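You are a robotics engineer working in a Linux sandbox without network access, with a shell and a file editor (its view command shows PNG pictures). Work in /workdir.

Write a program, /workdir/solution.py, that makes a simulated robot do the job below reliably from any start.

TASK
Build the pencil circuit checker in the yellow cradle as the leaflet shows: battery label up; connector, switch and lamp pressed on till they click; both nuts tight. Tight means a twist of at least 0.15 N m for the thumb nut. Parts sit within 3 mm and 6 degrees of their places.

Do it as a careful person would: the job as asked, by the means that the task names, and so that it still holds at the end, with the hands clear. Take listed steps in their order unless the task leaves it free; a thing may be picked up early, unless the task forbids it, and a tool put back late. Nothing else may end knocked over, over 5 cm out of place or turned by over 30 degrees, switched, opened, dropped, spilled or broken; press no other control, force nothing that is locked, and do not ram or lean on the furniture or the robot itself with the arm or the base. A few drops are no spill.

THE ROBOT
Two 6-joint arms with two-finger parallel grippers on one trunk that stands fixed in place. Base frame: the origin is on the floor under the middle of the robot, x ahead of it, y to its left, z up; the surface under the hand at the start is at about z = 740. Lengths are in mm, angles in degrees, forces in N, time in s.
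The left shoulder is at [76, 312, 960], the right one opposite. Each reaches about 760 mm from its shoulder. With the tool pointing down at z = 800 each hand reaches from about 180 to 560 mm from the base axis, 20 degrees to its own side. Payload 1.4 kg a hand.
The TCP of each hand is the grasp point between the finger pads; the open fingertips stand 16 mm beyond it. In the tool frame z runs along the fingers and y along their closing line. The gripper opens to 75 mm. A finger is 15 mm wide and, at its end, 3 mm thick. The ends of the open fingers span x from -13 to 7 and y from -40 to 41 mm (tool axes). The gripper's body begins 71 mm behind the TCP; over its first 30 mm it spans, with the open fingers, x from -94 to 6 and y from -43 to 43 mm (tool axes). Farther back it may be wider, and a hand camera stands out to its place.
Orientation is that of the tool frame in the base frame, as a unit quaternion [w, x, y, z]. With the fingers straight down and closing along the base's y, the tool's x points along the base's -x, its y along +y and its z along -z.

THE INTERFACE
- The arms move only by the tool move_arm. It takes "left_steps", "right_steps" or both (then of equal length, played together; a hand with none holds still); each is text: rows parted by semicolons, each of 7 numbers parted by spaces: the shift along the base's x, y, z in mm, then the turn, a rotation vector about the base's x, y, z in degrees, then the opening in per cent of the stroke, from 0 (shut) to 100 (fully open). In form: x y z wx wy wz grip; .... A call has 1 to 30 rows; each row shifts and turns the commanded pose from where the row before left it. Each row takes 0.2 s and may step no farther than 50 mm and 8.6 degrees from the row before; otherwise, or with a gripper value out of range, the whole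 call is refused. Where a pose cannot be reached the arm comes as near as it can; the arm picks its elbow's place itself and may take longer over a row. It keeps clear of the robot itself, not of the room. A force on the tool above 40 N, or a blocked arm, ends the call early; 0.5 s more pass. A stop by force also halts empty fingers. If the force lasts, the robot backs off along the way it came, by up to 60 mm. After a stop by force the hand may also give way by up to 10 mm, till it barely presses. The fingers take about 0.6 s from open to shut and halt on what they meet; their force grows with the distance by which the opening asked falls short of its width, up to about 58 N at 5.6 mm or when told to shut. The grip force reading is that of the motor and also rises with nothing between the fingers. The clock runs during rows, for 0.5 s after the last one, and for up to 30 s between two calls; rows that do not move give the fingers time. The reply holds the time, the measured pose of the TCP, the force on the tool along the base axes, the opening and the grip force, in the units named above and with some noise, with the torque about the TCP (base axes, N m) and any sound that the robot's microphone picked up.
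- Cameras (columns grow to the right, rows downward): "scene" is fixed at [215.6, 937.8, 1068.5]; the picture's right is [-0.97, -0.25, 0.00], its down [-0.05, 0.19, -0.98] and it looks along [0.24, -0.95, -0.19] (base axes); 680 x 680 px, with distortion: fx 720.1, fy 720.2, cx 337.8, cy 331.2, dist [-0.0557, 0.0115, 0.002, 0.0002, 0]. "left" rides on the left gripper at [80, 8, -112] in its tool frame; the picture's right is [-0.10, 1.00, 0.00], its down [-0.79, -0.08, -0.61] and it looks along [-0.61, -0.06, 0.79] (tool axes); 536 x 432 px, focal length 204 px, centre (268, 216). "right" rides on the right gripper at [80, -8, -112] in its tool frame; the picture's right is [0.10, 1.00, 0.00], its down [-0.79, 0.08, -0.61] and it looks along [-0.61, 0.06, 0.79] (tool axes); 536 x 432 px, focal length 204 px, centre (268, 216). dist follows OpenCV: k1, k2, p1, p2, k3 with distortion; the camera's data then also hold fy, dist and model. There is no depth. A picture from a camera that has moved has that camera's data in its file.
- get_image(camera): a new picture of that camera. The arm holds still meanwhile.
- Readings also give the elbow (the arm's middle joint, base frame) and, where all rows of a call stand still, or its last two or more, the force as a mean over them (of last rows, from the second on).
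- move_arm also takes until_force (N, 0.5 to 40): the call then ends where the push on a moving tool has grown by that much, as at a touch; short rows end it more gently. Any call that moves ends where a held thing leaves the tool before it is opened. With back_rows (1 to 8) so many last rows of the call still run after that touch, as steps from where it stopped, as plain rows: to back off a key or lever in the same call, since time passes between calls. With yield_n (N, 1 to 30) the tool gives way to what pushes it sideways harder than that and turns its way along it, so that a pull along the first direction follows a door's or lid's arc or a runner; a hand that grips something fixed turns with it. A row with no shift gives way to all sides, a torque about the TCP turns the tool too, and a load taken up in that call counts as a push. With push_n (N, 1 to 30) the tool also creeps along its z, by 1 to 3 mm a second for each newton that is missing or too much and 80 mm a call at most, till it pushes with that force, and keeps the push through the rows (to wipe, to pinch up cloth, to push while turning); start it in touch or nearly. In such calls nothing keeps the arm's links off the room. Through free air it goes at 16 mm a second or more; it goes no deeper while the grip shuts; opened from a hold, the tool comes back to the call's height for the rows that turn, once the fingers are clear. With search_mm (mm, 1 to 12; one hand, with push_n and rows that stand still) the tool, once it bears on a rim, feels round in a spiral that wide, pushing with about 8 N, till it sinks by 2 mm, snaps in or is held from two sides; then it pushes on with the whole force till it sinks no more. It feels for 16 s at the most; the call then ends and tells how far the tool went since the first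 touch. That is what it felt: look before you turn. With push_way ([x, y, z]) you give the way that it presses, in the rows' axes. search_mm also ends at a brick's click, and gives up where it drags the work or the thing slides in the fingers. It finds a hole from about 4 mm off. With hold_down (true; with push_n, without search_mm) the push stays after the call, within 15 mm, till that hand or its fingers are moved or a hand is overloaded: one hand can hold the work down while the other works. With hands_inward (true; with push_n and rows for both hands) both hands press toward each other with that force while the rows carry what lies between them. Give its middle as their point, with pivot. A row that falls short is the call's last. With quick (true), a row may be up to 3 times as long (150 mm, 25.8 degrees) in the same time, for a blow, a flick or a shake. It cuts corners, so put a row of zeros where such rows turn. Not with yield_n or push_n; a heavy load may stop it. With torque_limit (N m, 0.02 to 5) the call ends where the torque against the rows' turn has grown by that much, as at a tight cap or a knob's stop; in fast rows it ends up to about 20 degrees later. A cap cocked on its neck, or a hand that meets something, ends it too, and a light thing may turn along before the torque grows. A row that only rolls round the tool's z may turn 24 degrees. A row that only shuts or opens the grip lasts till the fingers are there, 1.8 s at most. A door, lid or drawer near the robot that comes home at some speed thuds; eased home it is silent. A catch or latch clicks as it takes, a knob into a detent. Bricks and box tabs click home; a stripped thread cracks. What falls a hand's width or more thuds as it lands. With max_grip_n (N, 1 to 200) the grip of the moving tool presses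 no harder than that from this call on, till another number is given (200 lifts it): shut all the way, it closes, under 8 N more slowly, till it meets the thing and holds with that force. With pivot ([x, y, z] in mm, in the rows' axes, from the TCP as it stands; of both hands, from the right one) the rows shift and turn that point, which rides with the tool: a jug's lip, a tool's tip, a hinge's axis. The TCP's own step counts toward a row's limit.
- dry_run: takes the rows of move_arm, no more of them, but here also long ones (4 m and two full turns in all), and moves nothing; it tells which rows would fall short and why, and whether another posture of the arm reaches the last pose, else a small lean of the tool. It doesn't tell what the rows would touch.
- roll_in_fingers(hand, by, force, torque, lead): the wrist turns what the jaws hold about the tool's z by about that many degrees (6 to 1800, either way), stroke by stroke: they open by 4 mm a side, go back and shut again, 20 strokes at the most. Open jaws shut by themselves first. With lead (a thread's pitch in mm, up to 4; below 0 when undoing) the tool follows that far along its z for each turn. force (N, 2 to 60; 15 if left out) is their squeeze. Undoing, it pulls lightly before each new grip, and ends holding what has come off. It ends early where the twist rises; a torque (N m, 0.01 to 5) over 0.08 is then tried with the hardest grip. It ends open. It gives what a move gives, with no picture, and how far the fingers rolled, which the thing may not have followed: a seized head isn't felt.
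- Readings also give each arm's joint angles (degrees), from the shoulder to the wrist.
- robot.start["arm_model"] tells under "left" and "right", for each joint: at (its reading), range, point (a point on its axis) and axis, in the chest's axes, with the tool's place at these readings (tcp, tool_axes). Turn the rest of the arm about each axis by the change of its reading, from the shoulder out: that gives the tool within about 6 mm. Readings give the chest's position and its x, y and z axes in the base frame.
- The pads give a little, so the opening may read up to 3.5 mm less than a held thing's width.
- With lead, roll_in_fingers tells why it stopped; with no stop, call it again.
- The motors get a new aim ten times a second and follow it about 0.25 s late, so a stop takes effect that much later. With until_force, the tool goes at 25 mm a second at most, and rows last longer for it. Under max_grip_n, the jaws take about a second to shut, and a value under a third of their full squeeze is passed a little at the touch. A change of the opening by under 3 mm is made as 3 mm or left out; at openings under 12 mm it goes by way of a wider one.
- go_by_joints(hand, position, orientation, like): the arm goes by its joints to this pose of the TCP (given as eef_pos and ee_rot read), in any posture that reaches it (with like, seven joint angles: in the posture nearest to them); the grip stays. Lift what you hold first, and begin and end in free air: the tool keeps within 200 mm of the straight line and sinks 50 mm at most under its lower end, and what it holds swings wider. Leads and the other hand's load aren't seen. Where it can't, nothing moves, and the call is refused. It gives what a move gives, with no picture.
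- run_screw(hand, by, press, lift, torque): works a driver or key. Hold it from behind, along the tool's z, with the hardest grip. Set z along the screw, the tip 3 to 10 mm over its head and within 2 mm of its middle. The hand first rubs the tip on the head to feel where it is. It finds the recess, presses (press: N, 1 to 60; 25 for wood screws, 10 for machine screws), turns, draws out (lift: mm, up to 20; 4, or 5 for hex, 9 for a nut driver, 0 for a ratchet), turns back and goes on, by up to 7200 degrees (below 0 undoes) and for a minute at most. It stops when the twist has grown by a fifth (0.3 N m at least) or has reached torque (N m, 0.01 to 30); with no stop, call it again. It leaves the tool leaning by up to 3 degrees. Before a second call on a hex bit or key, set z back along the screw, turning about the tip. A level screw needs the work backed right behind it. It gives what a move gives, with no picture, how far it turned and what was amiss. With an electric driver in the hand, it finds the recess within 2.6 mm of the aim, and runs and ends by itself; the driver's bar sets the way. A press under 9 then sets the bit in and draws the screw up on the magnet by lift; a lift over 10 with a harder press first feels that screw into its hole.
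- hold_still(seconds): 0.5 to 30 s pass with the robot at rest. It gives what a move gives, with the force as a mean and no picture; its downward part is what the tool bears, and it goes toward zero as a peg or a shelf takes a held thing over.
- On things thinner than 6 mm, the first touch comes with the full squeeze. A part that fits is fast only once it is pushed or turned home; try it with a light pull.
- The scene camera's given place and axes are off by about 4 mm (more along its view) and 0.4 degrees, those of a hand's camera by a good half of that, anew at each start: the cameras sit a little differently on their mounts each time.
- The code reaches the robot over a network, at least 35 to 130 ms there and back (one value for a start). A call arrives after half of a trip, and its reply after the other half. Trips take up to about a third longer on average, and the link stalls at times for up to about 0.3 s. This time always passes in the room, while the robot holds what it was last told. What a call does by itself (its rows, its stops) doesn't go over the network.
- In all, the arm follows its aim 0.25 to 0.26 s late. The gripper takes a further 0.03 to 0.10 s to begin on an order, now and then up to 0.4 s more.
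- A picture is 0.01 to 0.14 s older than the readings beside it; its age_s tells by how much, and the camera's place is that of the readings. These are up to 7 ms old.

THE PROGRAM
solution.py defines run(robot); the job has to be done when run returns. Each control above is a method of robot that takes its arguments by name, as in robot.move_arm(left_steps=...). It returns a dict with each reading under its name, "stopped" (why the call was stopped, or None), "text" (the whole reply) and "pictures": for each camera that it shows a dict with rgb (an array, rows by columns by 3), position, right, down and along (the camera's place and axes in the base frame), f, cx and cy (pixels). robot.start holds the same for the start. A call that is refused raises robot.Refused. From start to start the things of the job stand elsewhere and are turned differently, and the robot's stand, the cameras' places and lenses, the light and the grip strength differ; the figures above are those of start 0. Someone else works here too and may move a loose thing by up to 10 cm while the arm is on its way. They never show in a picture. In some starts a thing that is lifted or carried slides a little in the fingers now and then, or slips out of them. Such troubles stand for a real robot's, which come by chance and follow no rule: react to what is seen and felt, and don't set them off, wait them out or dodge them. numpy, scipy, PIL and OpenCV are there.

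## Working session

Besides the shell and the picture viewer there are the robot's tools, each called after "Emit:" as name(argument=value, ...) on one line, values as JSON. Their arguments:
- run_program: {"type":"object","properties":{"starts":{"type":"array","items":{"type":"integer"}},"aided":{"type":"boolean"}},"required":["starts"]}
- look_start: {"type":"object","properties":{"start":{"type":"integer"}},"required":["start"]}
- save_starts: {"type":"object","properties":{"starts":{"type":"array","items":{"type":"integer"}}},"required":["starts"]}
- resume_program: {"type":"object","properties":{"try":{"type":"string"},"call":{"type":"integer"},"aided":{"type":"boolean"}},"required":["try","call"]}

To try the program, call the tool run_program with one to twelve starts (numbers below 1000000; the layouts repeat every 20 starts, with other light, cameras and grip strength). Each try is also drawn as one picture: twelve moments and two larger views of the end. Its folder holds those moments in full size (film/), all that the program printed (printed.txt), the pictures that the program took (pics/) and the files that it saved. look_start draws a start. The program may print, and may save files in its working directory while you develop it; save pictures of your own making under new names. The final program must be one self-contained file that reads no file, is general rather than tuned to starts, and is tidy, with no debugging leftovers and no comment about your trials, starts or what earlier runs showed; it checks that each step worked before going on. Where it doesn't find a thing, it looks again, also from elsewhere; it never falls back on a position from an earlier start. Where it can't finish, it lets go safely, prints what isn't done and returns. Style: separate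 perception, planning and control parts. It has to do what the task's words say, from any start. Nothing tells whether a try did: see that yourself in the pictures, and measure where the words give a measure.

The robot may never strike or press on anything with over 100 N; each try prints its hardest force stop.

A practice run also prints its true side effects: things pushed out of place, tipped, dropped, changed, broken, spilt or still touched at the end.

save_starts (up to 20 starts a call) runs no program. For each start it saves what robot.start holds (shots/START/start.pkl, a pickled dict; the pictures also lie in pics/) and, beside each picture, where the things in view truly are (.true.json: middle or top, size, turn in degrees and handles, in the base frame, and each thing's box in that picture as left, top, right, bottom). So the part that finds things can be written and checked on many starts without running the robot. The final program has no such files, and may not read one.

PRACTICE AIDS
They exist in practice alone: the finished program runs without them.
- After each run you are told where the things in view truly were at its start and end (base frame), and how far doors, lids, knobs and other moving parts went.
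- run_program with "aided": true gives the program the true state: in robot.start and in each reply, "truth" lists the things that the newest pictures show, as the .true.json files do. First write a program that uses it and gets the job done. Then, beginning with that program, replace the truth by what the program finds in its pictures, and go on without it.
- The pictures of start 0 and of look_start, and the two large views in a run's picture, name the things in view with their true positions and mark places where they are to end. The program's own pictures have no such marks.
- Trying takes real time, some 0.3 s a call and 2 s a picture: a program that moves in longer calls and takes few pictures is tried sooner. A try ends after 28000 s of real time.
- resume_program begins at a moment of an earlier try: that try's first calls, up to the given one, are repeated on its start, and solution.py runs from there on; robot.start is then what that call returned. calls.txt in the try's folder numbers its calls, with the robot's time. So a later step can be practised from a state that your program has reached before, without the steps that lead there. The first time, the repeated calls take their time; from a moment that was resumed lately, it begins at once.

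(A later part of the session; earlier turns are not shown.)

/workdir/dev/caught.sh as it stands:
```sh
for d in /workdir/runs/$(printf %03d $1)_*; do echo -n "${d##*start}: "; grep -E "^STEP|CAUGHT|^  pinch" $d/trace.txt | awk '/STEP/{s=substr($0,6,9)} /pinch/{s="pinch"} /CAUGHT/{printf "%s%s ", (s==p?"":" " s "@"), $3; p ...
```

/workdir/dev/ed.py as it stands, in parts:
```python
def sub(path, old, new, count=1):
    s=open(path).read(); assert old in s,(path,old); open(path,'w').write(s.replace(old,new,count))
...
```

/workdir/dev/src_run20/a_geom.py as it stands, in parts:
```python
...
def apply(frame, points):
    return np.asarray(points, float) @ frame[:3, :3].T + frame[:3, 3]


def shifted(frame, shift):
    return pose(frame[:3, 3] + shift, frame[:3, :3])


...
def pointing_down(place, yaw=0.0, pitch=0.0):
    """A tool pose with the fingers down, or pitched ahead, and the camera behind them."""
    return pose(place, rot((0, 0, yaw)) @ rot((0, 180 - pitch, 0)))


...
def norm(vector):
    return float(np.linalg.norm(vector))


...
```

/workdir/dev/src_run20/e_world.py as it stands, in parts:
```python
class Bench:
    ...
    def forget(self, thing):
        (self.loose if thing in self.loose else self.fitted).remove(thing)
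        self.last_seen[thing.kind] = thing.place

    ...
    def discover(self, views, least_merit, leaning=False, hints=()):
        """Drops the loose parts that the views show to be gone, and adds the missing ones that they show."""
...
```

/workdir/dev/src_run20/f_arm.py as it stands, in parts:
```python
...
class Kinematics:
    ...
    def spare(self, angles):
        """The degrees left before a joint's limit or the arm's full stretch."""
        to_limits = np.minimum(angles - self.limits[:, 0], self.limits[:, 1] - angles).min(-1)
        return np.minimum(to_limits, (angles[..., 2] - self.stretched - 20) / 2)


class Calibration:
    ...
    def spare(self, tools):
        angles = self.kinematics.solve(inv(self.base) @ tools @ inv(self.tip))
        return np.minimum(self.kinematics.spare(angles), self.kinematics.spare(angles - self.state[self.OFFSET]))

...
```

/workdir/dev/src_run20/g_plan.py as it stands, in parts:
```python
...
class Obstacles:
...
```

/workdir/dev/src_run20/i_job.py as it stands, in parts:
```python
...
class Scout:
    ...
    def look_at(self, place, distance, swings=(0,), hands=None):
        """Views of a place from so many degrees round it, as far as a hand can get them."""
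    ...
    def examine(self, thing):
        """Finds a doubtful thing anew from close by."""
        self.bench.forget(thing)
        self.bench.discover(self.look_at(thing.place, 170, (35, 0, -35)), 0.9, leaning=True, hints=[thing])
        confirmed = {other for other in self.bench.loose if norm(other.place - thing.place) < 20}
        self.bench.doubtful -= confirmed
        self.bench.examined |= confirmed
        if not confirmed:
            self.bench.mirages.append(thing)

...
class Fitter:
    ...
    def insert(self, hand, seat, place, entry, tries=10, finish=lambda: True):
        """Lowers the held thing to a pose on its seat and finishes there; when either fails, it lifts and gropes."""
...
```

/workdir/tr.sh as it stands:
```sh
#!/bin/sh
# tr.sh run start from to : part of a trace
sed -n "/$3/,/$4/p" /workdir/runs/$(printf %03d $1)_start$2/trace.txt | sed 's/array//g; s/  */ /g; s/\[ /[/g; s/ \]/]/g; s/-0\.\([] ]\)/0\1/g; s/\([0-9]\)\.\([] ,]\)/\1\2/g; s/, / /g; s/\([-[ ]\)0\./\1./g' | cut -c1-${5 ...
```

```bash
cd /workdir && cat src/g_plan.py
```

```text
# ======================================================================================
# Planning: which hand takes a part, how, and where to
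# ======================================================================================

Grip = collections.namedtuple("Grip", "tool width cost")    # tool: the tool's pose in the part's frame
Transfer = collections.namedtuple("Transfer", "hand grip opening source destination final")

GAPS = (13.0, 9.0, 5.0)     # by which the open fingers may be wider than a part
PAD_GIVE = 1.0
REGRIP_COST = 25.0
PENCIL_ROOM = [box((55, 122), (-34, 34), (0, 30), WOOD, spacing=3)]


class Step:
    """A part's place on its seat, which is the cradle or a part in it, and its way there.

    entry: how far above its place the part is free of the cradle.
    rest: where, from its place, it gets to without a push or a turn.
    push: the most newtons with which it is pushed from there.
    fast: whether the part has clicked home or been screwed tight.
    """

    def __init__(self, name, kind, seat, place, yaw, entry, rest=(0, 0, 0), push=0.0):
        self.name, self.part, self.seat, self.place = name, Thing(kind, pose()), seat, pose(place, (0, 0, yaw))
        self.entry, self.rest, self.push, self.fast = entry, np.array(rest, float), push, False

    @property
    def goal(self):
        return self.seat.frame @ self.place

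    def admits(self, frame):
        """Whether a part in that pose is in its place, or on its way there from where it comes to rest."""
        kind, goal = self.part.kind, self.goal
        miss = step_between(goal, kind.nearest_twin(frame, goal))
        off = miss[:3] - np.clip(miss[:3], 0, self.rest)
        return norm(off[:2]) < 2.5 and abs(off[2]) < 2.5 and norm(miss[3:] * (kind is not PENCIL, 1, kind is not NUT)) < 6

    def ways(self):
        """For each way round in which the part may go in, poses that it passes, last one first."""
        start = shifted(self.goal, self.rest)
        if self.part.kind is NUT:
            return [[start @ pose(turn=(0, 0, yaw))] for yaw in range(0, 90, 15)]
        return [[self.goal, start]]


def leaflet(cradle):
    """The steps in their order.  The connector's place is where it touches the battery's terminals."""
    near, far = STUDS_X
    battery = Step("battery", BATTERY, cradle, (-2.6, 0, 13.7), 0, 9)
    return [battery,
            Step("connector", CONNECTOR, battery.part, (32.2, 0, 0.4), 0, 16, (2.8, 0, 0), 5),
            Step("right pencil", PENCIL, cradle, (29.8, -NOTCH_Y, 19), 0, 6.5, (1.4, 0, 0), 2.5),
            Step("left pencil", PENCIL, cradle, (29.8, NOTCH_Y, 19), 0, 6.5, (1.4, 0, 0), 2.5),
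            Step("far clamp bar", BAR, cradle, (far, 0, 27), 90, 19.5),
            Step("near clamp bar", BAR, cradle, (near, 0, 27), 90, 19.5),
            Step("far thumb nut", NUT, cradle, (far, 0, 40.3), 0, 10.7, (0, 0, 7)),
            Step("near thumb nut", NUT, cradle, (near, 0, 40.3), 0, 10.7, (0, 0, 7)),
            Step("switch", SWITCH, cradle, (SOCKET_X, 15, 20.3), 90, 8, (0, 0, 7), 20),
            Step("lamp", LAMP, cradle, (SOCKET_X, -15, 20.3), 90, 8, (0, 0, 7), 20)]


def likeliest_shift(place, snags):
    """How far beside its place, as that is seen, to lower a thing that has caught at these spots."""
    shifts = np.array([(x, y, 0) for x in range(-10, 11) for y in range(-10, 11)]) / 5
    odds = np.exp(-np.linalg.norm(shifts, axis=1) ** 1.5)
    for snag in snags:
        odds *= 1 - 0.7 * np.exp(-np.sum((place + shifts - snag)[:, :2] ** 2, axis=1) / 0.7)
    return shifts[odds.argmax()]


@functools.cache
def grips_for(kind):
    grips = []
    for axis, sign, handle in itertools.product(kind.jaws, (1, -1), kind.handles):
        if axis == 0 and handle:
            continue
        jaw, extent = np.eye(3)[axis], kind.corners[:, axis]
        middle = jaw * (extent.min() + extent.max()) / 2 + (handle, 0, 0)
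        for angle, depth in itertools.product(np.arange(0, 360, 7.5), (3, 1.5, 0, -2)):
            along = rot(jaw * angle) @ np.roll(jaw, 1)
            turn = np.c_[np.cross(sign * jaw, along), sign * jaw, along]
            grips.append(Grip(pose(middle + (depth - FINGER_TIP) * along, turn), np.ptp(extent),
                              0.45 * (3 - depth) ** 2 + 0.1 * abs(handle)))
    return grips


def bounds_of(bodies):
    pieces = [(solid, frame) for solids, frame in bodies for solid in solids]
    corners = [apply(frame, solid.corners) for solid, frame in pieces]
    return pieces, np.array([points.min(0) for points in corners]), np.array([points.max(0) for points in corners])


class Obstacles:
    def __init__(self, bodies):
        self.pieces, self.lows, self.highs = bounds_of(bodies)

    def clearance(self, bodies, enough):
        """The least distance of the bodies from the obstacles, up to what is enough."""
        pieces, lows, highs = bounds_of(bodies)
        gaps = np.maximum(lows[:, None] - self.highs, self.lows - highs[:, None]).max(2)
        for i, j in np.argwhere(gaps < enough):
            if gaps[i, j] < enough and enough > 0:
                (solid, frame), (other, other_frame) = pieces[i], self.pieces[j]
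                between = inv(other_frame) @ frame
                gap = min(other.distance(apply(between, solid.points)).min(),
                          solid.distance(apply(inv(between), other.points)).min())
                enough = min(enough, max(gap, gaps[i, j]))
        return enough

    def gripper_clearance(self, tool, opening):
        """The room that the fingertips have; the rest of the gripper counts as 4 mm larger."""
        *fingers, palm = gripper_bodies(tool, opening)
        room = self.clearance([(solids[2:], frame) for solids, frame in fingers] + [palm, (CAMERA_BODY, tool)], 9) - 4
        return self.clearance([(solids[:2], frame) for solids, frame in fingers], room)

    def crowding(self, frames, grip, gap):
        """A cost for how close a grip comes to the obstacles at these poses, and when opened at the first."""
        room = self.gripper_clearance(frames[0] @ grip.tool, grip.width + gap)
        for frame in frames:
            if room > 0.2:
                room = min(room, self.gripper_clearance(frame @ grip.tool, grip.width - PAD_GIVE))
        return 16 / (room + 1) - 16 / 6 if room > 0.2 else np.inf


class Planner:
    def __init__(self, hands, bench):
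        self.hands, self.bench = hands, bench

    def awkwardness(self, tools, floors):
        """For each hand, how awkward it is to have the tool at these poses; inf where it cannot be."""
        costs = np.full((len(self.hands), *tools.shape[:-2]), np.inf, np.float32)
        free = tools[..., 2, 2] < -0.55
        margins = 1.2 + 0.06 * np.linalg.norm(GRIPPER_CORNERS[:, ::2] - (0, FINGER_TIP), axis=1) - 0.36
        lowest = (tools[free][:, 2, :3] @ GRIPPER_CORNERS.T - margins).min(1) + tools[free][:, 2, 3]
        free[free] = lowest > np.broadcast_to(floors, free.shape)[free]
        tools = tools[free]
        lifted = pose((0, 0, 45)) @ tools
        lean = np.degrees(np.arccos(np.minimum(-tools[:, 2, 2], 1)))
        for hand, cost in zip(self.hands, costs):
            spare = np.minimum(hand.spare(tools), hand.spare(lifted))
            away = np.linalg.norm(tools[:, :2, 3] - hand.shoulder[:2], axis=1)
            cost[free] = np.where(spare > 3, 40 / np.maximum(spare, 1) + lean / 10 + (lean / 18) ** 2 + away / 150, np.inf)
        return costs

    def holds(self, kind, frames):
        """The awkwardness of each hand's each grip on a part at each of these poses: [pose, hand, grip]."""
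        tools = np.array([grip.tool for grip in grips_for(kind)])
        return np.array([self.awkwardness(frame @ tools, support_level(frame[:3, 3])) for frame in frames])

    def misgiving(self, hand, tool, place):
        """A cost for a pose that is close to the robot's body, or hides a place behind it, or has failed before."""
        eye, place = apply(inv(self.bench.base), [(tool @ hand.mount)[:3, 3], place])
        sightline = np.min([solid.distance(np.linspace(eye, place, 12)) for solid in TORSO], axis=0)
        failures = sum(norm(np.delete(step_between(tool, failed), 2)) < 20 for failed in hand.failures)
        return 20 * (sightline.min() < 12) + max(0.0, 65 - sightline[0]) / 2 + 12 * failures

    def choose(self, thing, ways, costs, final):
        """The best transfer that touches nothing, given the costs of the ways of putting the thing down."""
        grips, sources = grips_for(thing.kind), [thing.frame @ twin for twin in thing.kind.twins]
        picks = self.holds(thing.kind, sources) + [grip.cost for grip in grips]
        beside_board = [(BOARD, pose())] if support_level(thing.place) < 0 else []
        obstacles = Obstacles(self.bench.obstacles(thing) + beside_board)

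        @functools.cache
        def taking(source, grip):
            return min((obstacles.crowding([sources[source]], grips[grip], gap) + (GAPS[0] - gap) / 2, gap)
                       for gap in GAPS)

        @functools.cache
        def putting(way, grip):
            return obstacles.crowding(ways[way], grips[grip], GAPS[-1] - 2)

        options = [(picks[source, side, grip] + costs[way, side, grip], source, way, side, grip)
                   for source, side, grip in np.argwhere(np.isfinite(picks + costs.min(0)))
                   for way in np.argsort(costs[:, side, grip])[:12]]
        best, least = None, np.inf
        for cost, source, way, side, index in sorted(options):
            if cost >= least - 0.2:
                break
            hand, grip, ends = self.hands[side], grips[index], (sources[source], ways[way][0])
            extra, gap = taking(source, index)
            if cost + extra < least:
                cost += putting(way, index) + sum(self.misgiving(hand, end @ grip.tool, end[:3, 3]) for end in ends)
            if cost + extra < least - 0.2:
                best, least = Transfer(hand, grip, grip.width + gap, *ends, final), cost + extra
        note('  plan', thing.kind.name, final, '%.1f' % least, best and (best.hand.side, 'open %.0f/%.0f' % (best.opening, best.grip.width), best.grip.tool[:3, 3], 'pick z,x', (best.source @ best.grip.tool)[:3, 2], (best.source @ best.grip.tool)[:3, 0], 'put', best.destination[:3, 3], best.destination[2, :3], (best.destination @ best.grip.tool)[:3, 2], (best.destination @ best.grip.tool)[:3, 0]))  #D
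        return best

    def goal_costs(self, step):
        """The awkwardness of each grip at its worst over the step's movement."""
        return np.array([self.holds(step.part.kind, way).max(0) for way in step.ways()])

    def straight_in(self, thing, step):
        return self.choose(thing, step.ways(), self.goal_costs(step), True)

    def free_places(self, thing):
        """A few open places on the mat: near the thing, and where both hands reach."""
        places = np.array(list(itertools.product(range(-130, 111, 20), range(-290, 291, 20))), float)
        _, lows, highs = bounds_of(self.bench.obstacles(thing) + [(PENCIL_ROOM, self.bench.cradle.frame)])
        outside = np.maximum(lows[:, :2] - places[:, None], places[:, None] - highs[:, :2]).clip(0)
        room = np.minimum(np.linalg.norm(outside, axis=2).min(1), (MAT_HALF - np.abs(places)).min(1) + 15)
        reaches = np.array([np.linalg.norm(places - hand.shoulder[:2], axis=1) for hand in self.hands])
        merit = np.minimum(room - min(thing.kind.radius, 40), 45) - 0.1 * abs(reaches.min(0) - 380)
        near, shared = 0.04 * np.linalg.norm(places - thing.place[:2], axis=1), 0.25 * reaches.max(0).clip(480)
        for drawback in (near, shared, near, shared):
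            place = places[(merit - drawback).argmax()]
            merit[np.linalg.norm(places - place, axis=1) < 70] = -np.inf
            yield place

    def stations(self, thing):
        """Poses in which the thing could be laid down, each with the poses from which it would settle there."""
        kind, stations = thing.kind, []
        leans = [rot(angle * way) for way in np.eye(3) for angle in (-22.5, -15, 15, 22.5)]
        is_plug = kind in PLUGS
        for place, turn in itertools.product(self.free_places(thing), kind.lies):
            if not (is_plug and turn[2, 2] > 0.9):
                turns = [turn] + [turn @ lean for lean in leans if not is_plug and (turn @ lean)[2] @ turn[2] < 0.99]
                stations.append([kind.resting(place, leaning, 0.0) for leaning in turns])
        for rest in self.bench.rests:
            if is_plug and rest.kind is PLUG_REST:
                slot = raised(rest.frame, PLUG_REST_LEVEL)
                frames = [slot @ pose(turn=lean) @ pose((0, 0, 12)) for lean in [np.eye(3)] + leans[:8]]
                stations.append([raised(frame, PLUG_REST_LEVEL - apply(frame, kind.solids[0].corners)[:, 2].min())
                                 for frame in frames])
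        others = Obstacles([body for body in self.bench.obstacles(thing) if body[0] is not PLUG_REST.solids])
        return [frames for frames in stations if others.clearance([(kind.solids[:1], frames[0])], 5) >= 5]

    def by_way_of_mat(self, thing, step):
        """A transfer to where the thing can be taken anew, in as few stages as may be."""
        kind, stations = thing.kind, self.stations(thing)
        picks = np.array([self.holds(kind, [frames[0] @ twin for twin in kind.twins]).min(0) for frames in stations])
        picks += [grip.cost for grip in grips_for(kind)]
        destinations = [frame for frames in stations for frame in frames]
        station = np.repeat(np.arange(len(stations)), [len(frames) for frames in stations])
        leans = np.array([kind.angle_between(frame, frames[0]) for frames in stations for frame in frames])
        puts = self.holds(kind, destinations) + np.float32(leans[:, None, None] / 3)
        onward, goals, obstacles = self.goal_costs(step), step.ways(), Obstacles(self.bench.obstacles(thing))
        for way, side, index in np.argwhere(np.isfinite(onward)):
            goal, grip = goals[way][0], grips_for(kind)[index]
            onward[way, side, index] += (obstacles.crowding(goals[way], grip, GAPS[-1] - 2)
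                                         + self.misgiving(self.hands[side], goal @ grip.tool, goal[:3, 3]))
        onward = onward.min(0)
        for _ in range(3):
            costs = puts + (picks + onward).min((1, 2))[station, None, None] + REGRIP_COST
            onward = np.minimum(onward, costs.min(0))
        return self.choose(thing, [[frame] for frame in destinations], costs, False)

    def refuge(self, hand):
        """A pose in which a hand can lay down what it holds, or None."""
        thing = Thing(hand.held.kind, hand.load)
        grip, obstacles = Grip(inv(hand.held.frame), hand.opening + PAD_GIVE, 0), Obstacles(self.bench.obstacles())
        frames = np.array([station[0] @ twin for station in self.stations(thing) for twin in thing.kind.twins])
        costs = self.awkwardness(frames.reshape(-1, 4, 4) @ grip.tool, 0.0)[self.hands.index(hand)]
        for frame in frames[np.argsort(costs)[:np.isfinite(costs).sum()]]:
            if obstacles.crowding([frame], grip, GAPS[-1]) + self.misgiving(hand, frame @ grip.tool, frame[:3, 3]) < 8:
                return frame
        return None

    @staticmethod
    def lookout(hand, back, height):
        """A pose so far before and above the cradle, or as near to that as the hand easily gets."""
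        ahead = max(CRADLE_MIDDLE[0] - back, hand.calibration.base[0, 3] + 290)
        tool = pointing_down((ahead, 0, height), -hand.shoulder[1] / 15, 5)
        homeward = unit((hand.shoulder - tool[:3, 3]) * (1, 1, 0))
        nearer = (shifted(tool, distance * homeward) for distance in range(0, 200, 10))
        return next((other for other in nearer if hand.spare(other) > 5), tool)

    def vantage(self, place, distance, swing=0, hands=None):
        """A hand and a pose from which it sees a place beside its fingers, or None."""
        obstacles, options = Obstacles(self.bench.obstacles()), []
        for hand, turn, pitch in itertools.product(hands or self.hands, range(-90, 91, 15), range(-20, 41, 10)):
            outward = place - hand.shoulder
            tool = pointing_down((0, 0, 0), np.degrees(np.arctan2(outward[1], outward[0])) / 2 + turn, pitch)
            tool = shifted(tool, place - apply(tool, hand.mount[:3, 3] + distance * np.array([-0.3, 0, 0.954])))
            if hand.spare(tool) > 4 and tool[2, 3] > 60:
                cost = abs(turn - swing) + abs(pitch - 10) + norm(outward[:2]) / 4 + 30 * hand.parked
                options.append((cost, hand, tool))
        for _, hand, tool in sorted(options, key=lambda option: option[0]):
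            bodies = gripper_bodies(tool, FULL_OPENING) + [(CAMERA_BODY, tool)]
            if obstacles.clearance(bodies, 15) >= 15 and self.misgiving(hand, tool, place) < 2:
                return hand, tool
        return None

    def release_opening(self, hand):
        """The widest of a few openings at which a hand's fingers touch nothing."""
        obstacles = Obstacles(self.bench.obstacles())
        roomy = (gap for gap in GAPS if obstacles.gripper_clearance(hand.tool, hand.opening + gap) > 1)
        return hand.opening + next(roomy, GAPS[-1])

    def pinch(self, place):
        """A hand and its pose for closing along the cradle with the fingertips at a place, or None."""
        options = []
        for hand, yaw, pitch in itertools.product(self.hands, (90, -90), range(-30, 31, 5)):
            tool = raised(pointing_down(place, yaw, pitch) @ pose((0, 0, -FINGER_TIP)), abs(pitch) / 10)
            spare = min(hand.spare(tool), hand.spare(raised(tool, 45)))
            if spare > 3:
                cost = abs(pitch) / 2 + 40 / spare + 3 * hand.parked + self.misgiving(hand, tool, place)
                options.append((cost, hand, tool))
        return min(options, key=lambda option: option[0])[1:] if options else None

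    def strokes(self, nut):
        """The hand, its first pose about a nut and the angle of the longest easy clockwise stroke, or None."""
        obstacles = Obstacles(self.bench.obstacles(nut))
        yaws, options = np.arange(200, -201, -5), []
        for pitch in range(0, 46, 5):
            grips = np.array([pointing_down((0, 0, 0), yaw, pitch) for yaw in yaws])
            grips = grips @ pose((0, 0, 3 - pitch / 20 - FINGER_TIP))
            tools = pose(nut.place) @ grips
            clear = np.array([obstacles.gripper_clearance(tool, 32) > 1.5 for tool in tools])
            for hand in self.hands:
                good = clear & (hand.spare(tools) > 4) & (hand.spare(pose((0, 0, 25)) @ tools) > 2)
                good[good] = [self.misgiving(hand, tool, nut.place) < 8 for tool in tools[good]]
                for first, end in np.flatnonzero(np.diff(np.r_[False, good, False])).reshape(-1, 2):
                    excess = max(0, end - first - 19) // 2 if pitch else 0
                    sweep = yaws[first + excess] - yaws[end - excess - 1]
                    options += [(sweep - 0.6 * pitch, hand, grips[first + excess], sweep)] * int(sweep >= 30)
        return max(options, key=lambda option: option[0])[1:] if options else None
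```

```bash
cd /workdir && cat src/h_hand.py src/f_arm.py
```

```text
# ======================================================================================
# Control: one hand
# ======================================================================================

TRAVEL_LEVEL = 58.0
JOINT_STIFFNESS = np.radians([150, 350, 300, 20, 14, 10]) * 1000     # N mm per degree
JOINT_SLACK = np.array([0.7, 0, 0, 0, 1.0, 1.0])                     # play and friction that no weight takes up
ROW_GRAIN = np.repeat([0.1, 0.01], 3)                                # the robot rounds its rows to this
STILL = np.zeros(6)


class Trouble(Exception):
    """A step did not go as it should."""


class Slip(Trouble):
    """A thing has left the fingers."""


class Snag(Trouble):
    """A thing that is lowered has come to rest short of its place."""


class Hand:
    """Moves one arm in terms of the true pose of its tool, which it keeps track of.

    tool: the true pose.  reading: the pose that the motors tell, in the base frame.
    aim: the reading that the arm would settle at if nothing held it back.
    held: the thing in the fingers, in the tool's frame.
    clicked: whether a click has been heard since this was last cleared.
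    failures: poses at which something has gone wrong.
    """

    def __init__(self, robot, side):
        self.robot, self.side = robot, side
        self.kinematics = Kinematics(robot.start, side)
        self.calibration = Calibration(self.kinematics, pose((0, 0, TABLE_LEVEL - TABLE_IN_BASE)))
        self.mount = nominal_mount(side)
        self.angles = np.zeros(6)
        self.held, self.touching, self.parked, self.clicked = None, False, False, False
        self.partner, self.failures = None, []
        self._read(robot.start)
        self.aim, self.asked_opening = self.reading, self.opening

    def _read(self, reply):
        self.reply = reply
        self.opening = reply[self.side + "_gripper_width"]
        self.grip_force = reply[self.side + "_grip_force"]
        self.torque = np.array(reply[self.side + "_ft_torque"])
        self.clicked |= any(sound in str(reply.get("heard")) for sound in ("snap", "click"))
        turn = Rotation.from_quat(np.roll(reply[self.side + "_ee_rot"], -1)).as_matrix()
        self.reading = pose(reply[self.side + "_eef_pos"], turn)
        angles = self.kinematics.solve(self.reading)
        self.calibration.stir(angles - self.angles)
        self.angles, self.tool = angles, self.calibration.true_pose(angles)

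    @property
    def shoulder(self):
        return apply(self.calibration.base, self.kinematics.points[0])

    @property
    def gripping(self):
        return self.opening > self.asked_opening + 2.5

    @property
    def load(self):
        """The pose of the held thing, or else of the tool itself."""
        return self.tool @ self.held.frame if self.held else self.tool

    def spare(self, tools):
        return self.calibration.spare(tools)

    def placing(self, frame):
        """The tool's pose that gives the held thing, or else the tool itself, that pose."""
        return frame @ inv(self.held.frame) if self.held else frame

    def photograph(self):
        return self.robot.get_image(camera=self.side)["pictures"][self.side]

    def look(self):
        """A view from the hand's camera, which also tells where the tool truly is."""
        view = View(self.photograph())
        view.camera = self.tool @ self.mount
        register(view)
        if view.registered:
            self.tool = view.camera @ inv(self.mount)
            if not self.touching:
                self.calibration.learn(self.angles, self.tool)
        view.screens = gripper_bodies(self.tool, self.opening)
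        return view

    def send(self, steps, openings=None, touching=False, heed=1.0, **options):
        """Runs rows of steps in the base frame and tells whether a torque limit ended them.

        heed: the share of what a free arm ends off its aim that is taken to last, not to be chance.
        """
        steps = np.diff(np.round(np.cumsum([STILL, *steps], axis=0) / ROW_GRAIN), axis=0) * ROW_GRAIN
        openings = np.clip(np.broadcast_to(self.asked_opening if openings is None else openings, len(steps)),
                           0, FULL_OPENING)
        rows = [" ".join(f"{value:.2f}" for value in (*step, 100 * opening / FULL_OPENING))
                for step, opening in zip(steps, openings)]
        for first in range(0, len(rows), 30):
            try:
                self._read(self.robot.move_arm(**{self.side + "_steps": "; ".join(rows[first:first + 30])}, **options))
            except self.robot.Refused as refusal:
                self.aim = self.reading
                raise Trouble(f"a move was refused: {refusal}") from refusal
            stopped = self.reply["stopped"] or next((key for key in self.reply if "out of reach" in key), None)
            if stopped:
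                break
        aim = self.reading if stopped else functools.reduce(moved, steps, self.aim)
        self.aim = aim if touching else moved(aim, heed * step_between(aim, self.reading))
        self.asked_opening, self.touching = openings[-1], touching
        if stopped and not any(word in stopped for word in ("torque", "twist")):
            raise (Slip if "left the tool" in stopped else Trouble)(stopped)
        return bool(stopped)

    def steps_through(self, postures, pace, turn=8.4):
        """The rows that lead through sets of joint angles."""
        postures = list(postures)
        if self.kinematics.spare(postures[-1]) < -5:
            raise Trouble("the arm does not reach")
        readings = [self.aim] + [self.kinematics.chain(angles)[0] for angles in postures]
        steps = []
        for before, after in zip(readings, readings[1:]):
            step = step_between(before, after)
            count = int(max(norm(step[:3]) / pace, norm(step[3:]) / turn)) + 1
            steps += [step / count] * count
        return steps

    def move(self, *tools, pace=8.0, turn=8.4, **options):
        """Goes through poses near by.  The robot also stops where a thing that was let go stays behind."""
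        try:
            return self.send(self.steps_through(map(self.calibration.solve, tools), pace, turn) + [STILL], **options)
        except Slip:
            if self.held or self.gripping:
                raise
            return self.move(tools[-1], pace=pace, turn=turn, **options)

    def approach(self, target, heed=1.0):
        """Comes down to a pose near by with a dying sway, which leaves the joints in the middle of their slack."""
        angles = self.calibration.solve(target)
        above = self.calibration.solve(raised(target, 8)) - angles
        heights, sways = (1, 1, 1, 1, 0.8, 0.6, 0.4, 0.2, 0, 0), (1, -0.75, 0.6, -0.48, 0.38, -0.3, 0.22, -0.1, 0, 0)
        self.send(self.steps_through(angles + np.outer(heights, above) + np.outer(sways, JOINT_SLACK), 20), heed=heed)

    def tap(self, target):
        """Dips below a pose and back, just far enough to overcome the friction in the joints."""
        depth = (norm((target[:3, 3] - self.shoulder)[:2]) / 280) ** 2
        self.move(raised(target, -depth), raised(target, -depth), target, touching=True)

    def travel(self, target, opening=None):
        """Sends the other hand out of the way and goes to a pose."""
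        self.partner.park()
        self.parked = False
        self._fly(target, opening)

    def park(self):
        if not self.parked:
            self._fly(self.calibration.base @ pointing_down((260, 430 if self.side == "left" else -430, 960)), None)
            self.parked = True

    def _fly(self, target, opening):
        """Goes up, across and down to a pose, and sets the opening once it is up."""
        swing = self.calibration.solve(target) - self.angles
        way = target[:3, 3] - self.tool[:3, 3]
        outline = np.vstack([GRIPPER_CORNERS, corners_of([self.held.body] if self.held else gripper_bodies(pose(), 75))])
        count = int(max(norm(way) / 30, np.abs(swing).max() / 5.5)) + 2
        path = []
        for share in (1 - np.cos(np.linspace(0, np.pi, count))) / 2:
            turn = self.calibration.true_pose(self.angles + share * swing)[:3, :3]
            waypoint = pose(self.tool[:3, 3] + share * way, turn)
            path.append(raised(waypoint, max(0.0, TRAVEL_LEVEL - apply(waypoint, outline)[:, 2].min())))
        rise = path[0][2, 3] - self.tool[2, 3]
        ascent = [raised(self.tool, height) for height in (2, 6, 14, 26, 40) if height < rise] + path[:int(rise > 10)]
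        descent = path[-1:] * int(path[-1][2, 3] > target[2, 3] + 5) + [target, target]
        steps = self.steps_through(map(self.calibration.solve, ascent + path + descent), pace=48.0)
        openings = np.full(len(steps), self.asked_opening if opening is None else opening)
        openings[:len(ascent)] = self.asked_opening
        self.send(steps, openings)

    def set_opening(self, opening, pace=FULL_OPENING, **options):
        count = max(1, int(abs(opening - self.asked_opening) / pace))
        openings = np.r_[np.linspace(self.asked_opening, opening, count + 1)[1:], opening]
        self.send([STILL] * (count + 1), openings, self.touching, **options)

    def release(self, opening):
        """Opens the fingers, and farther if they still squeeze something."""
        self.held = None
        for wider in (opening, opening + 4, opening + 8):
            with contextlib.suppress(Slip):
                self.set_opening(wider)
                if self.grip_force < 3 or self.opening < wider - 1:
                    return

    def lean(self, target, force):
        """Winds up the soft joints so that the tool, held at a pose, pushes with a force."""
        angles = self.calibration.solve(target)
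        reading, points, axes = self.kinematics.chain(angles)
        tips = apply(reading, (0, 0, FINGER_TIP - 3))
        windup = np.cross(axes, tips - points) @ force / JOINT_STIFFNESS
        self.send(self.steps_through([angles + windup], 5.0) + [STILL] * 2, touching=True)

# ======================================================================================
# Planning: the arm's kinematics, calibrated as it goes
# ======================================================================================


class Kinematics:
    """The arm as its motors tell it, in the base frame."""

    def __init__(self, start, side):
        model = {key: np.array(value, float) for key, value in start["arm_model"][side].items()}
        moving = np.linalg.norm(model["axis"], axis=1) > 0.5
        self.limits = model["range"][moving]
        self.points, self.axes = model["point"][moving] + start["chest position"], unit(model["axis"][moving])
        self.home = pose(model["tcp"] + start["chest position"], model["tool_axes"].T)
        self.home, self.points, self.axes = self.chain(-model["at"][moving])
        self.axes, self.home[:3, :3] = self.axes.round(), self.home[:3, :3].round()
        self.points[:, 1] = self.points[0, 1]
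        self.points[4:] = self.points[5, 0], self.points[0, 1], self.points[4, 2]
        self.wrist = apply(inv(self.home), self.points[5])
        upper, fore = np.diff(self.points[1:4], axis=0)
        self.stretched = np.degrees(np.arctan2(upper[0], upper[2]) - np.arctan2(fore[0], fore[2]))

    def chain(self, angles):
        """The tool's pose, with a point on each joint's axis and the axes."""
        frame, points, axes = np.eye(4), [], []
        for point, axis, angle in zip(self.points, self.axes, angles):
            points.append(apply(frame, point))
            axes.append(frame[:3, :3] @ axis)
            turn = rot(axis * angle)
            frame = frame @ pose(point - turn @ point, turn)
        return frame @ self.home, np.array(points), np.array(axes)

    def solve(self, tool):
        """The joint angles for one tool pose or an array of them."""
        wrist = tool[..., :3, :3] @ self.wrist + tool[..., :3, 3] - self.points[0]
        heading = np.arctan2(wrist[..., 1], wrist[..., 0])
        x, y, up = np.moveaxis(tool[..., :3, :3] @ self.home[:3, :3].T, (-2, -1), (0, 1))
        ahead, across = np.cos(heading) * x + np.sin(heading) * y, np.cos(heading) * y - np.sin(heading) * x
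        sense = self.axes[4, 0]
        pitch, roll = np.arctan2(sense * ahead[1], sense * up[1]), np.arctan2(sense * across[0], -sense * across[2])
        foot, upper, fore, short = (complex(link[2], link[0]) for link in np.diff(self.points[:5], axis=0))
        span = wrist[..., 2] + 1j * np.hypot(wrist[..., 0], wrist[..., 1]) - foot - short * np.exp(1j * pitch)
        bend = np.arccos(np.clip((abs(span) ** 2 - abs(upper) ** 2 - abs(fore) ** 2) / (2 * abs(upper * fore)), -1, 1))
        elbow = bend + np.radians(self.stretched)
        shoulder = np.angle(span / (upper + fore * np.exp(1j * elbow)))
        return wrap(np.degrees(np.stack([heading * self.axes[0, 2], shoulder, elbow, pitch - shoulder - elbow,
                                         np.arccos(np.clip(across[1], -1, 1)), roll], axis=-1)))

    def spare(self, angles):
        """The degrees left before a joint's limit or the arm's full stretch."""
        to_limits = np.minimum(angles - self.limits[:, 0], self.limits[:, 1] - angles).min(-1)
        return np.minimum(to_limits, (angles[..., 2] - self.stretched - 20) / 2)


class Calibration:
    """A Kalman filter for how the tool's true pose on the mat follows from the joint readings."""

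    BASE, TOOL, OFFSET, SAG, PLAY = (slice(6 * i, 6 * i + 6) for i in range(5))
    SPREAD = np.r_[40, 40, 6, 1, 1, 1.5, 1, 1, 1, 0.5, 0.5, 0.5, [2.5] * 6, [0.8] * 6, [0.18] * 6]
    BOARD_SLIDE = np.array([10, 10, 0, 0, 0, 1.5])

    def __init__(self, kinematics, base):
        self.kinematics, self.origin = kinematics, base
        self.state, self.variance = np.zeros(30), np.diag(self.SPREAD ** 2)

    @property
    def base(self):
        return self.origin @ pose(*np.split(self.state[self.BASE], 2))

    @property
    def stand(self):
        """The base frame without its tilt and height, which partly make up for other errors."""
        x, y, _ = apply(self.base, (0, 0, TABLE_IN_BASE))
        return pose((x, y, TABLE_LEVEL - TABLE_IN_BASE), (0, 0, yaw_of(self.base)))

    @property
    def tip(self):
        return pose(*np.split(self.state[self.TOOL], 2))

    def _load(self, angles):
        """The moment of the arm's weight about each joint, on a scale of about one."""
        _, points, axes = self.kinematics.chain(angles)
        masses = np.triu(np.tile([0, 0, 1.0, 0.6, 0, 1.0], (6, 1)), 1)
        levers = masses @ points - masses.sum(1)[:, None] * points
        return (levers[:, 0] * axes[:, 1] - levers[:, 1] * axes[:, 0]) / 500

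    def _errors(self, angles):
        return self.state[self.OFFSET] + self.state[self.PLAY] + self.state[self.SAG] * self._load(angles)

    def true_pose(self, angles):
        return self.base @ self.kinematics.chain(angles + self._errors(angles))[0] @ self.tip

    def solve(self, tool):
        """The joint readings at which the tool truly has that pose."""
        angles = self.kinematics.solve(inv(self.base) @ tool @ inv(self.tip))
        return angles - self._errors(angles - self._errors(angles))

    def spare(self, tools):
        angles = self.kinematics.solve(inv(self.base) @ tools @ inv(self.tip))
        return np.minimum(self.kinematics.spare(angles), self.kinematics.spare(angles - self.state[self.OFFSET]))

    def stir(self, travel):
        """Forgets the play of the joints as far as they have turned."""
        keep = np.ones(30)
        keep[self.PLAY] = np.exp(-0.05 - np.abs(travel) / 2)
        self.state *= keep
        self.variance = self.variance * np.outer(keep, keep) + np.diag((1 - keep ** 2) * self.SPREAD ** 2)

    def learn(self, angles, seen):
        """Takes in a sighting of the tool; one that is far off means that the board has slid."""
        base, tool = self.base, self.true_pose(angles)
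        _, points, axes = self.kinematics.chain(angles + self._errors(angles))

        def turning(about, through):
            return np.c_[np.radians(np.cross(about, tool[:3, 3] - through)), about].T

        def freed(frame):
            return np.c_[np.r_[frame[:3, :3], np.zeros((3, 3))], turning(frame[:3, :3].T, frame[:3, 3])]

        joints = turning(axes @ base[:3, :3].T, apply(base, points))
        slopes = np.c_[freed(base), freed(tool), joints, joints * self._load(angles), joints]
        noise, miss = np.diag(np.repeat([0.15, 0.08], 3) ** 2), step_between(tool, seen)
        if norm(miss[:2]) > 5 + 3 * np.sqrt(np.trace(slopes[:2] @ self.variance @ slopes[:2].T)):
            self.variance[self.BASE, self.BASE] += np.diag(self.BOARD_SLIDE ** 2)
        gain = self.variance @ slopes.T @ np.linalg.inv(slopes @ self.variance @ slopes.T + noise)
        self.state += gain @ miss
        kept = np.eye(30) - gain @ slopes
        self.variance = kept @ self.variance @ kept.T + gain @ noise @ gain.T
```

```bash
cd /workdir && cat dev/ed.py && cat > /tmp/e1.py <<'EOF'
import sys; sys.path.insert(0,'dev')
from ed import *
sub(P,'''        """A hand and a pose from which it sees a place beside its fingers, or None."""
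        obstacles, options = Obstacles(self.bench.obstacles()), []
        for hand, turn, pitch in itertools.product(hands or self.hands, range(-90, 91, 15), range(-20, 41, 10)):
            outward = place - hand.shoulder
            tool = pointing_down((0, 0, 0), np.degrees(np.arctan2(outward[1], outward[0])) / 2 + turn, pitch)
            tool = shifted(tool, place - apply(tool, hand.mount[:3, 3] + distance * np.array([-0.3, 0, 0.954])))
            if hand.spare(tool) > 4 and tool[2, 3] > 60:
                cost = abs(turn - swing) + abs(pitch - 10) + norm(outward[:2]) / 4 + 30 * hand.parked
                options.append((cost, hand, tool))
''','''        """A hand and a pose from which it sees a place beside its fingers, from that far or farther, or None."""
        obstacles, options = Obstacles(self.bench.obstacles()), []
        for hand, turn, pitch in itertools.product(hands or self.hands, range(-90, 91, 15), range(-20, 41, 10)):
            outward = place - hand.shoulder
            tool = pointing_down((0, 0, 0), np.degrees(np.arctan2(outward[1], outward[0])) / 2 + turn, pitch)
            cost = abs(turn - swing) + abs(pitch - 10) + norm(outward[:2]) / 4 + 30 * hand.parked
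            for farther in (0, 20, 50):
                tool = shifted(tool, place - apply(tool, hand.mount[:3, 3] + (distance + farther) * SIGHTLINE))
                if hand.spare(tool) > 4 and tool[2, 3] > 60:
                    options.append((cost + farther, hand, tool))
''')
sub(P,'''PENCIL_ROOM = [''','''SIGHTLINE = np.array([-0.3, 0, 0.954])      # from a hand's camera past its fingers, in the tool's frame
PENCIL_ROOM = [''')
sub(J,'''        self.bench.forget(thing)
        self.bench.discover(self.look_at(thing.place, 170, (35, 0, -35)), 0.9, leaning=True, hints=[thing])
''','''        if views := self.look_at(thing.place, 170, (35, 0, -35)):
            self.bench.forget(thing)
            self.bench.discover(views, 0.9, leaning=True, hints=[thing])
''')
EOF
python3 /tmp/e1.py; sh dev/caught.sh 20 | head -40; for s in 164 172 171 175; do echo == $s; cat runs/020_start$s/printed.txt | head -20; done
```

```text
def sub(path, old, new, count=1):
    s=open(path).read(); assert old in s,(path,old); open(path,'w').write(s.replace(old,new,count))
def between(path, start, end, new):
    s=open(path).read(); i=s.index(start); j=s.index(end,i) if end else len(s); open(path,'w').write(s[:i]+new+s[j:])
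G,M,V,D,F,W,A,P,H,J=('/workdir/src/'+n+'.py' for n in 'a_geom b_models c_view d_mat e_find e_world f_arm g_plan h_hand i_job'.split())
160:  right pen@0.0  lamp@0.0 0.0 
161: 
162: 
163: 
164:  battery@5.0 
165: 
166:  battery@4.7 4.8 4.8 
167:  battery@5.0 
171: 
172: 
173:  connector@0.0 
175:  near clam@5.5 5.6 5.6 5.5 5.5 5.5 5.4 5.5 5.4 5.5 6.1 4.3 3.4 
== 164
connector: stopped in row 8 (left hand): the held thing left the tool; the commanded pose is now the measured one
switch: the fingers missed the switch
switch: the fingers missed the switch
switch: the fingers missed the switch
The circuit checker is built.
== 172
lamp: right hand out of reach, approached as far as the arm can
lamp: the fingers missed the lamp
The circuit checker is built.
== 171
near thumb nut: it has not stayed in its place
The circuit checker is built.
== 175
near clamp bar: it keeps catching on the way down
switch: no switch is to be found
switch: no switch is to be found
switch: no switch is to be found
switch: no switch is to be found
switch: no switch is to be found
Stopped: the switch could not be fitted.  Not done: switch, lamp
```

```bash
cd /workdir && ./tr.sh 20 164 "STEP switch" "STEP lamp" 200 | grep -v " look \|watch\|seat\|line up\|lowered\|press " | grep -v "^ #[0-9]* t=.*g75 " | head -70; cat dev/tru.py
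```

```text
STEP switch
 weights lam .74/6733
 found switch 1.23 [-31.22 -301.6 14] [0 0 1] 78
STEP switch
 plan switch True 8.8 ('right' 'open 29/16' ([0  0  12.7]) 'pick z,x' ([-0 -0 -1]) ([.21 .98 0]) 'put' ([-88.1  15.59 20.3]) ([0 0 1]) ([0 0 -1]) ([-.01 -1  0]))
 #681 t=1097/2111 r 20 [-24.7 9.8 -2.1 2.4 5.4 -65.6] g29 F [.7 .0 .5] T [.03 .01 .02] w 29.1 .0 
 recheck [.22 .36 -.39] .27 .64
 #683 t=1100/2115 r 10 [.4 .5 -17 .2 -.4 -.1] g29 F [.4 -.3 .4] T [.01 .0 .01] w 29.1 .1 
 recheck [-.04 .11 -.38] .25 .70
 #685 t=1101/2118 r 4 [-1.2 .8 -20.8 -.2 -.1 .1] g29 F [.0 -.8 .5] T [.02 -.03 .02] w 29.1 .0 
 recheck [-.03 -.09 -.66] .17 1.05
 at grip [.03 .19 -.08 -.14 -.04 -.54]
 #687 t=1104/2123 r 8 [0 0 0 0 0 0] g8 {'max_grip_n': 200.0} F [-.02 .1 .24] T [-.01 .03 .0] w 18.9 52.7 
switch: the fingers missed the switch
 #688 t=1105/2125 r 2 [0 0 0 0 0 0] g32 F [.42 .1 .26] T [.01 -.01 .05] w 32.0 .1 
 #689 t=1106/2127 r 5 [.5 -.6 28.9 .1 0 -.1] g32 F [-.4 -.8 .0] T [.02 -.01 -.02] w 32.0 .1 
 weights bat .86/4673 con .59/707 pen .97/1829 pen .60/1766 cla .74/3315 cla .88/8787 thu 1.06/1830 thu 1.08/3788
STEP switch
 weights lam .86/6928
 found switch 1.36 [-31.34 -299.81 14] [0 0 1] 166
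 found switch .46 [7.82 395.44 2] [0 0 1] 27
 weights lam .73/6195
 found switch 1.22 [-33.71 -301.84 14] [0 0 1] 78
STEP switch
 plan switch True 9.0 ('right' 'open 29/16' ([0  0  12.7]) 'pick z,x' ([0 0 -1]) ([-.21 -.98 0]) 'put' ([-88.1  15.59 20.3]) ([0 0 1]) ([0 0 -1]) ([-.01 -1  0]))
 #704 t=1147/2181 r 30 [-17.6 3.2 2.2 12 14.2 113.8] g29 F [-.4 -.4 -.2] T [.0 .02 -.02] w 28.8 .0 
 #705 t=1148/2182 r 1 [0 0 0 0 0 0] g29 F [.16 -.02 .33] T [.0 -.01 .02] w 28.8 .0 
 recheck [.59 -.15 4.1] .22 .86
 #707 t=1150/2186 r 10 [-1.7 .7 -18.9 .8 .3 4.9] g29 F [1.0 .0 1.0] T [.0 .0 -.02] w 28.8 .0 
 recheck [.04 -.64 1] .18 .91
 #709 t=1152/2188 r 4 [-.5 -1 -22 -.1 0 .4] g29 F [-2.2 .8 .4] T [.02 -.01 -.01] w 28.8 .1 
 recheck [.01 .25 -3.97] .16 1.20
 at grip [1.64 -.34 1.26 -.17 -.25 -3.56]
 #711 t=1153/2190 r 2 [1.6 .1 1.3 -.6 -.3 -6.1] g29 F [-.5 -.6 .4] T [.01 -.03 -.01] w 28.8 .0 
 recheck [-.12 -.01 -.4] .21 1.20
 at grip [-1.05 -.37 .82 -.16 .37 1.11]
 #713 t=1156/2195 r 8 [0 0 0 0 0 0] g8 {'max_grip_n': 200.0} F [-.38 .11 .22] T [.0 .05 .02] w 18.9 53.1 
switch: the fingers missed the switch
 #714 t=1157/2196 r 2 [0 0 0 0 0 0] g32 F [-.14 .21 .04] T [-.01 .0 .0] w 32.0 .0 
 #715 t=1158/2198 r 5 [2.5 0 28.7 .1 -.6 -2] g32 F [.1 .1 -.9] T [.01 -.03 .02] w 32.0 .1 
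 weights bat .87/4672 con .64/702 pen .98/1769 pen .65/1772 cla .79/3204 cla .87/8746 thu 1.07/1848 thu 1.07/3793
STEP switch
 weights lam .88/8103
 found switch 1.31 [-31.59 -299.83 14] [0 0 1] 166
 weights lam .73/6484
 found switch 1.23 [-33.94 -301.68 14] [0 0 1] 77
STEP switch
 plan switch True 10.9 ('right' 'open 33/20' ([0  1.85 14.08]) 'pick z,x' ([.13 -.03 -.99]) ([-.97 .22 -.13]) 'put' ([-88.1  15.59 20.3]) ([0 0 1]) ([.13 0  -.99]) ([-.99 .01 -.13]))
 #730 t=1191/2237 r 11 [-24.4 3.2 1.9 4.2 2.4 23.7] g33 F [.7 -.3 .8] T [.0 -.03 -.03] w 32.6 .0 
 recheck [-.15 .02 .24] .26 .85
 #732 t=1194/2239 r 10 [-.5 3 -17.2 .6 0 1.3] g33 F [-.7 -.3 .8] T [.03 -.03 .01] w 32.6 .0 
 recheck [-.07 -.01 .36] .25 .92
 #734 t=1195/2241 r 4 [-.4 -1.2 -21.3 -.1 0 .1] g33 F [-.8 .2 .8] T [.0 -.01 .02] w 32.6 .0 
 recheck [-.27 .12 -1.97] .22 1.19
 at grip [.05 -1.15 .29 -.05 -.06 -2.02]
 #736 t=1198/2245 r 8 [0 0 0 0 0 0] g12 {'max_grip_n': 200.0} F [-.23 .28 .48] T [.01 -.02 .0] w 15.0 35.3 
switch: the fingers missed the switch
 #737 t=1199/2247 r 2 [0 0 0 0 0 0] g28 F [-.04 .34 .2] T [.03 .01 -.03] w 28.2 .1 
 #738 t=1201/2248 r 5 [1 .2 29.2 0 0 -.1] g28 F [-1.2 -.2 -.5] T [.03 -.03 .0] w 28.2 .0 
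 weights bat .85/4643 con .60/705 pen .94/1777 pen .65/1754 cla .75/3212 cla .89/8521 thu 1.07/1844 thu 1.06/3754
STEP switch
 weights lam .86/6230
 found switch 1.27 [-32.34 -300.65 14] [0 0 1] 168
 found switch .48 [9.3 395.92 2] [0 0 1] 27
 weights lam .73/6347
 found switch 1.34 [-32.38 -300.77 14] [0 0 1] 167
STEP switch
 plan switch True 18.4 ('right' 'open 33/20' ([0  5.43 13.12]) 'pick z,x' ([-.08 -.37 -.92]) ([.2  .9  -.38]) 'put' ([-88.1  15.59 20.3]) ([0 0 1]) ([.38 0  -.92]) ([-.92 .01 -.38]))
 #753 t=1235/2292 r 19 [-22.7 10.7 1 -23.4 -3.1 -62] g33 F [.3 .2 .2] T [.03 .01 -.01] w 33.3 .0 
 recheck [.39 .8 .45] .34 .98
import pickle,sys,json,numpy as np
# tru.py run start name from to : true place of a part (mat frame of the start) at each view where it changed
run,start,name=sys.argv[1:4]; a,b=(list(map(int,sys.argv[4:]))+[9999])[:2] if len(sys.argv)>4 else (0,9999)
L=pickle.load(open(f'/workdir/runs/{int(run):03d}_start{start}/log.pkl','rb')); last=[]
V=[e for e in L if e['kind']=='view' and e['truth']]
things=lambda e: e['truth']['things'] if isinstance(e['truth'],dict) else e['truth']
board=next(np.r_[t['centre'][:2],752] for e in V for t in things(e) if 'work board' in t['name'])
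for e in V:
    if a<=e['n']<=b:
        for t in things(e):
            p=np.array(t['centre'])-board
            if name in t['name'] and all(np.abs(p-q).max()>0.45 for q in last[-3:]):
                last.append(p); print(e['n'],p.round(1),t.get('size'),t.get('yaw',t.get('turn')))
```

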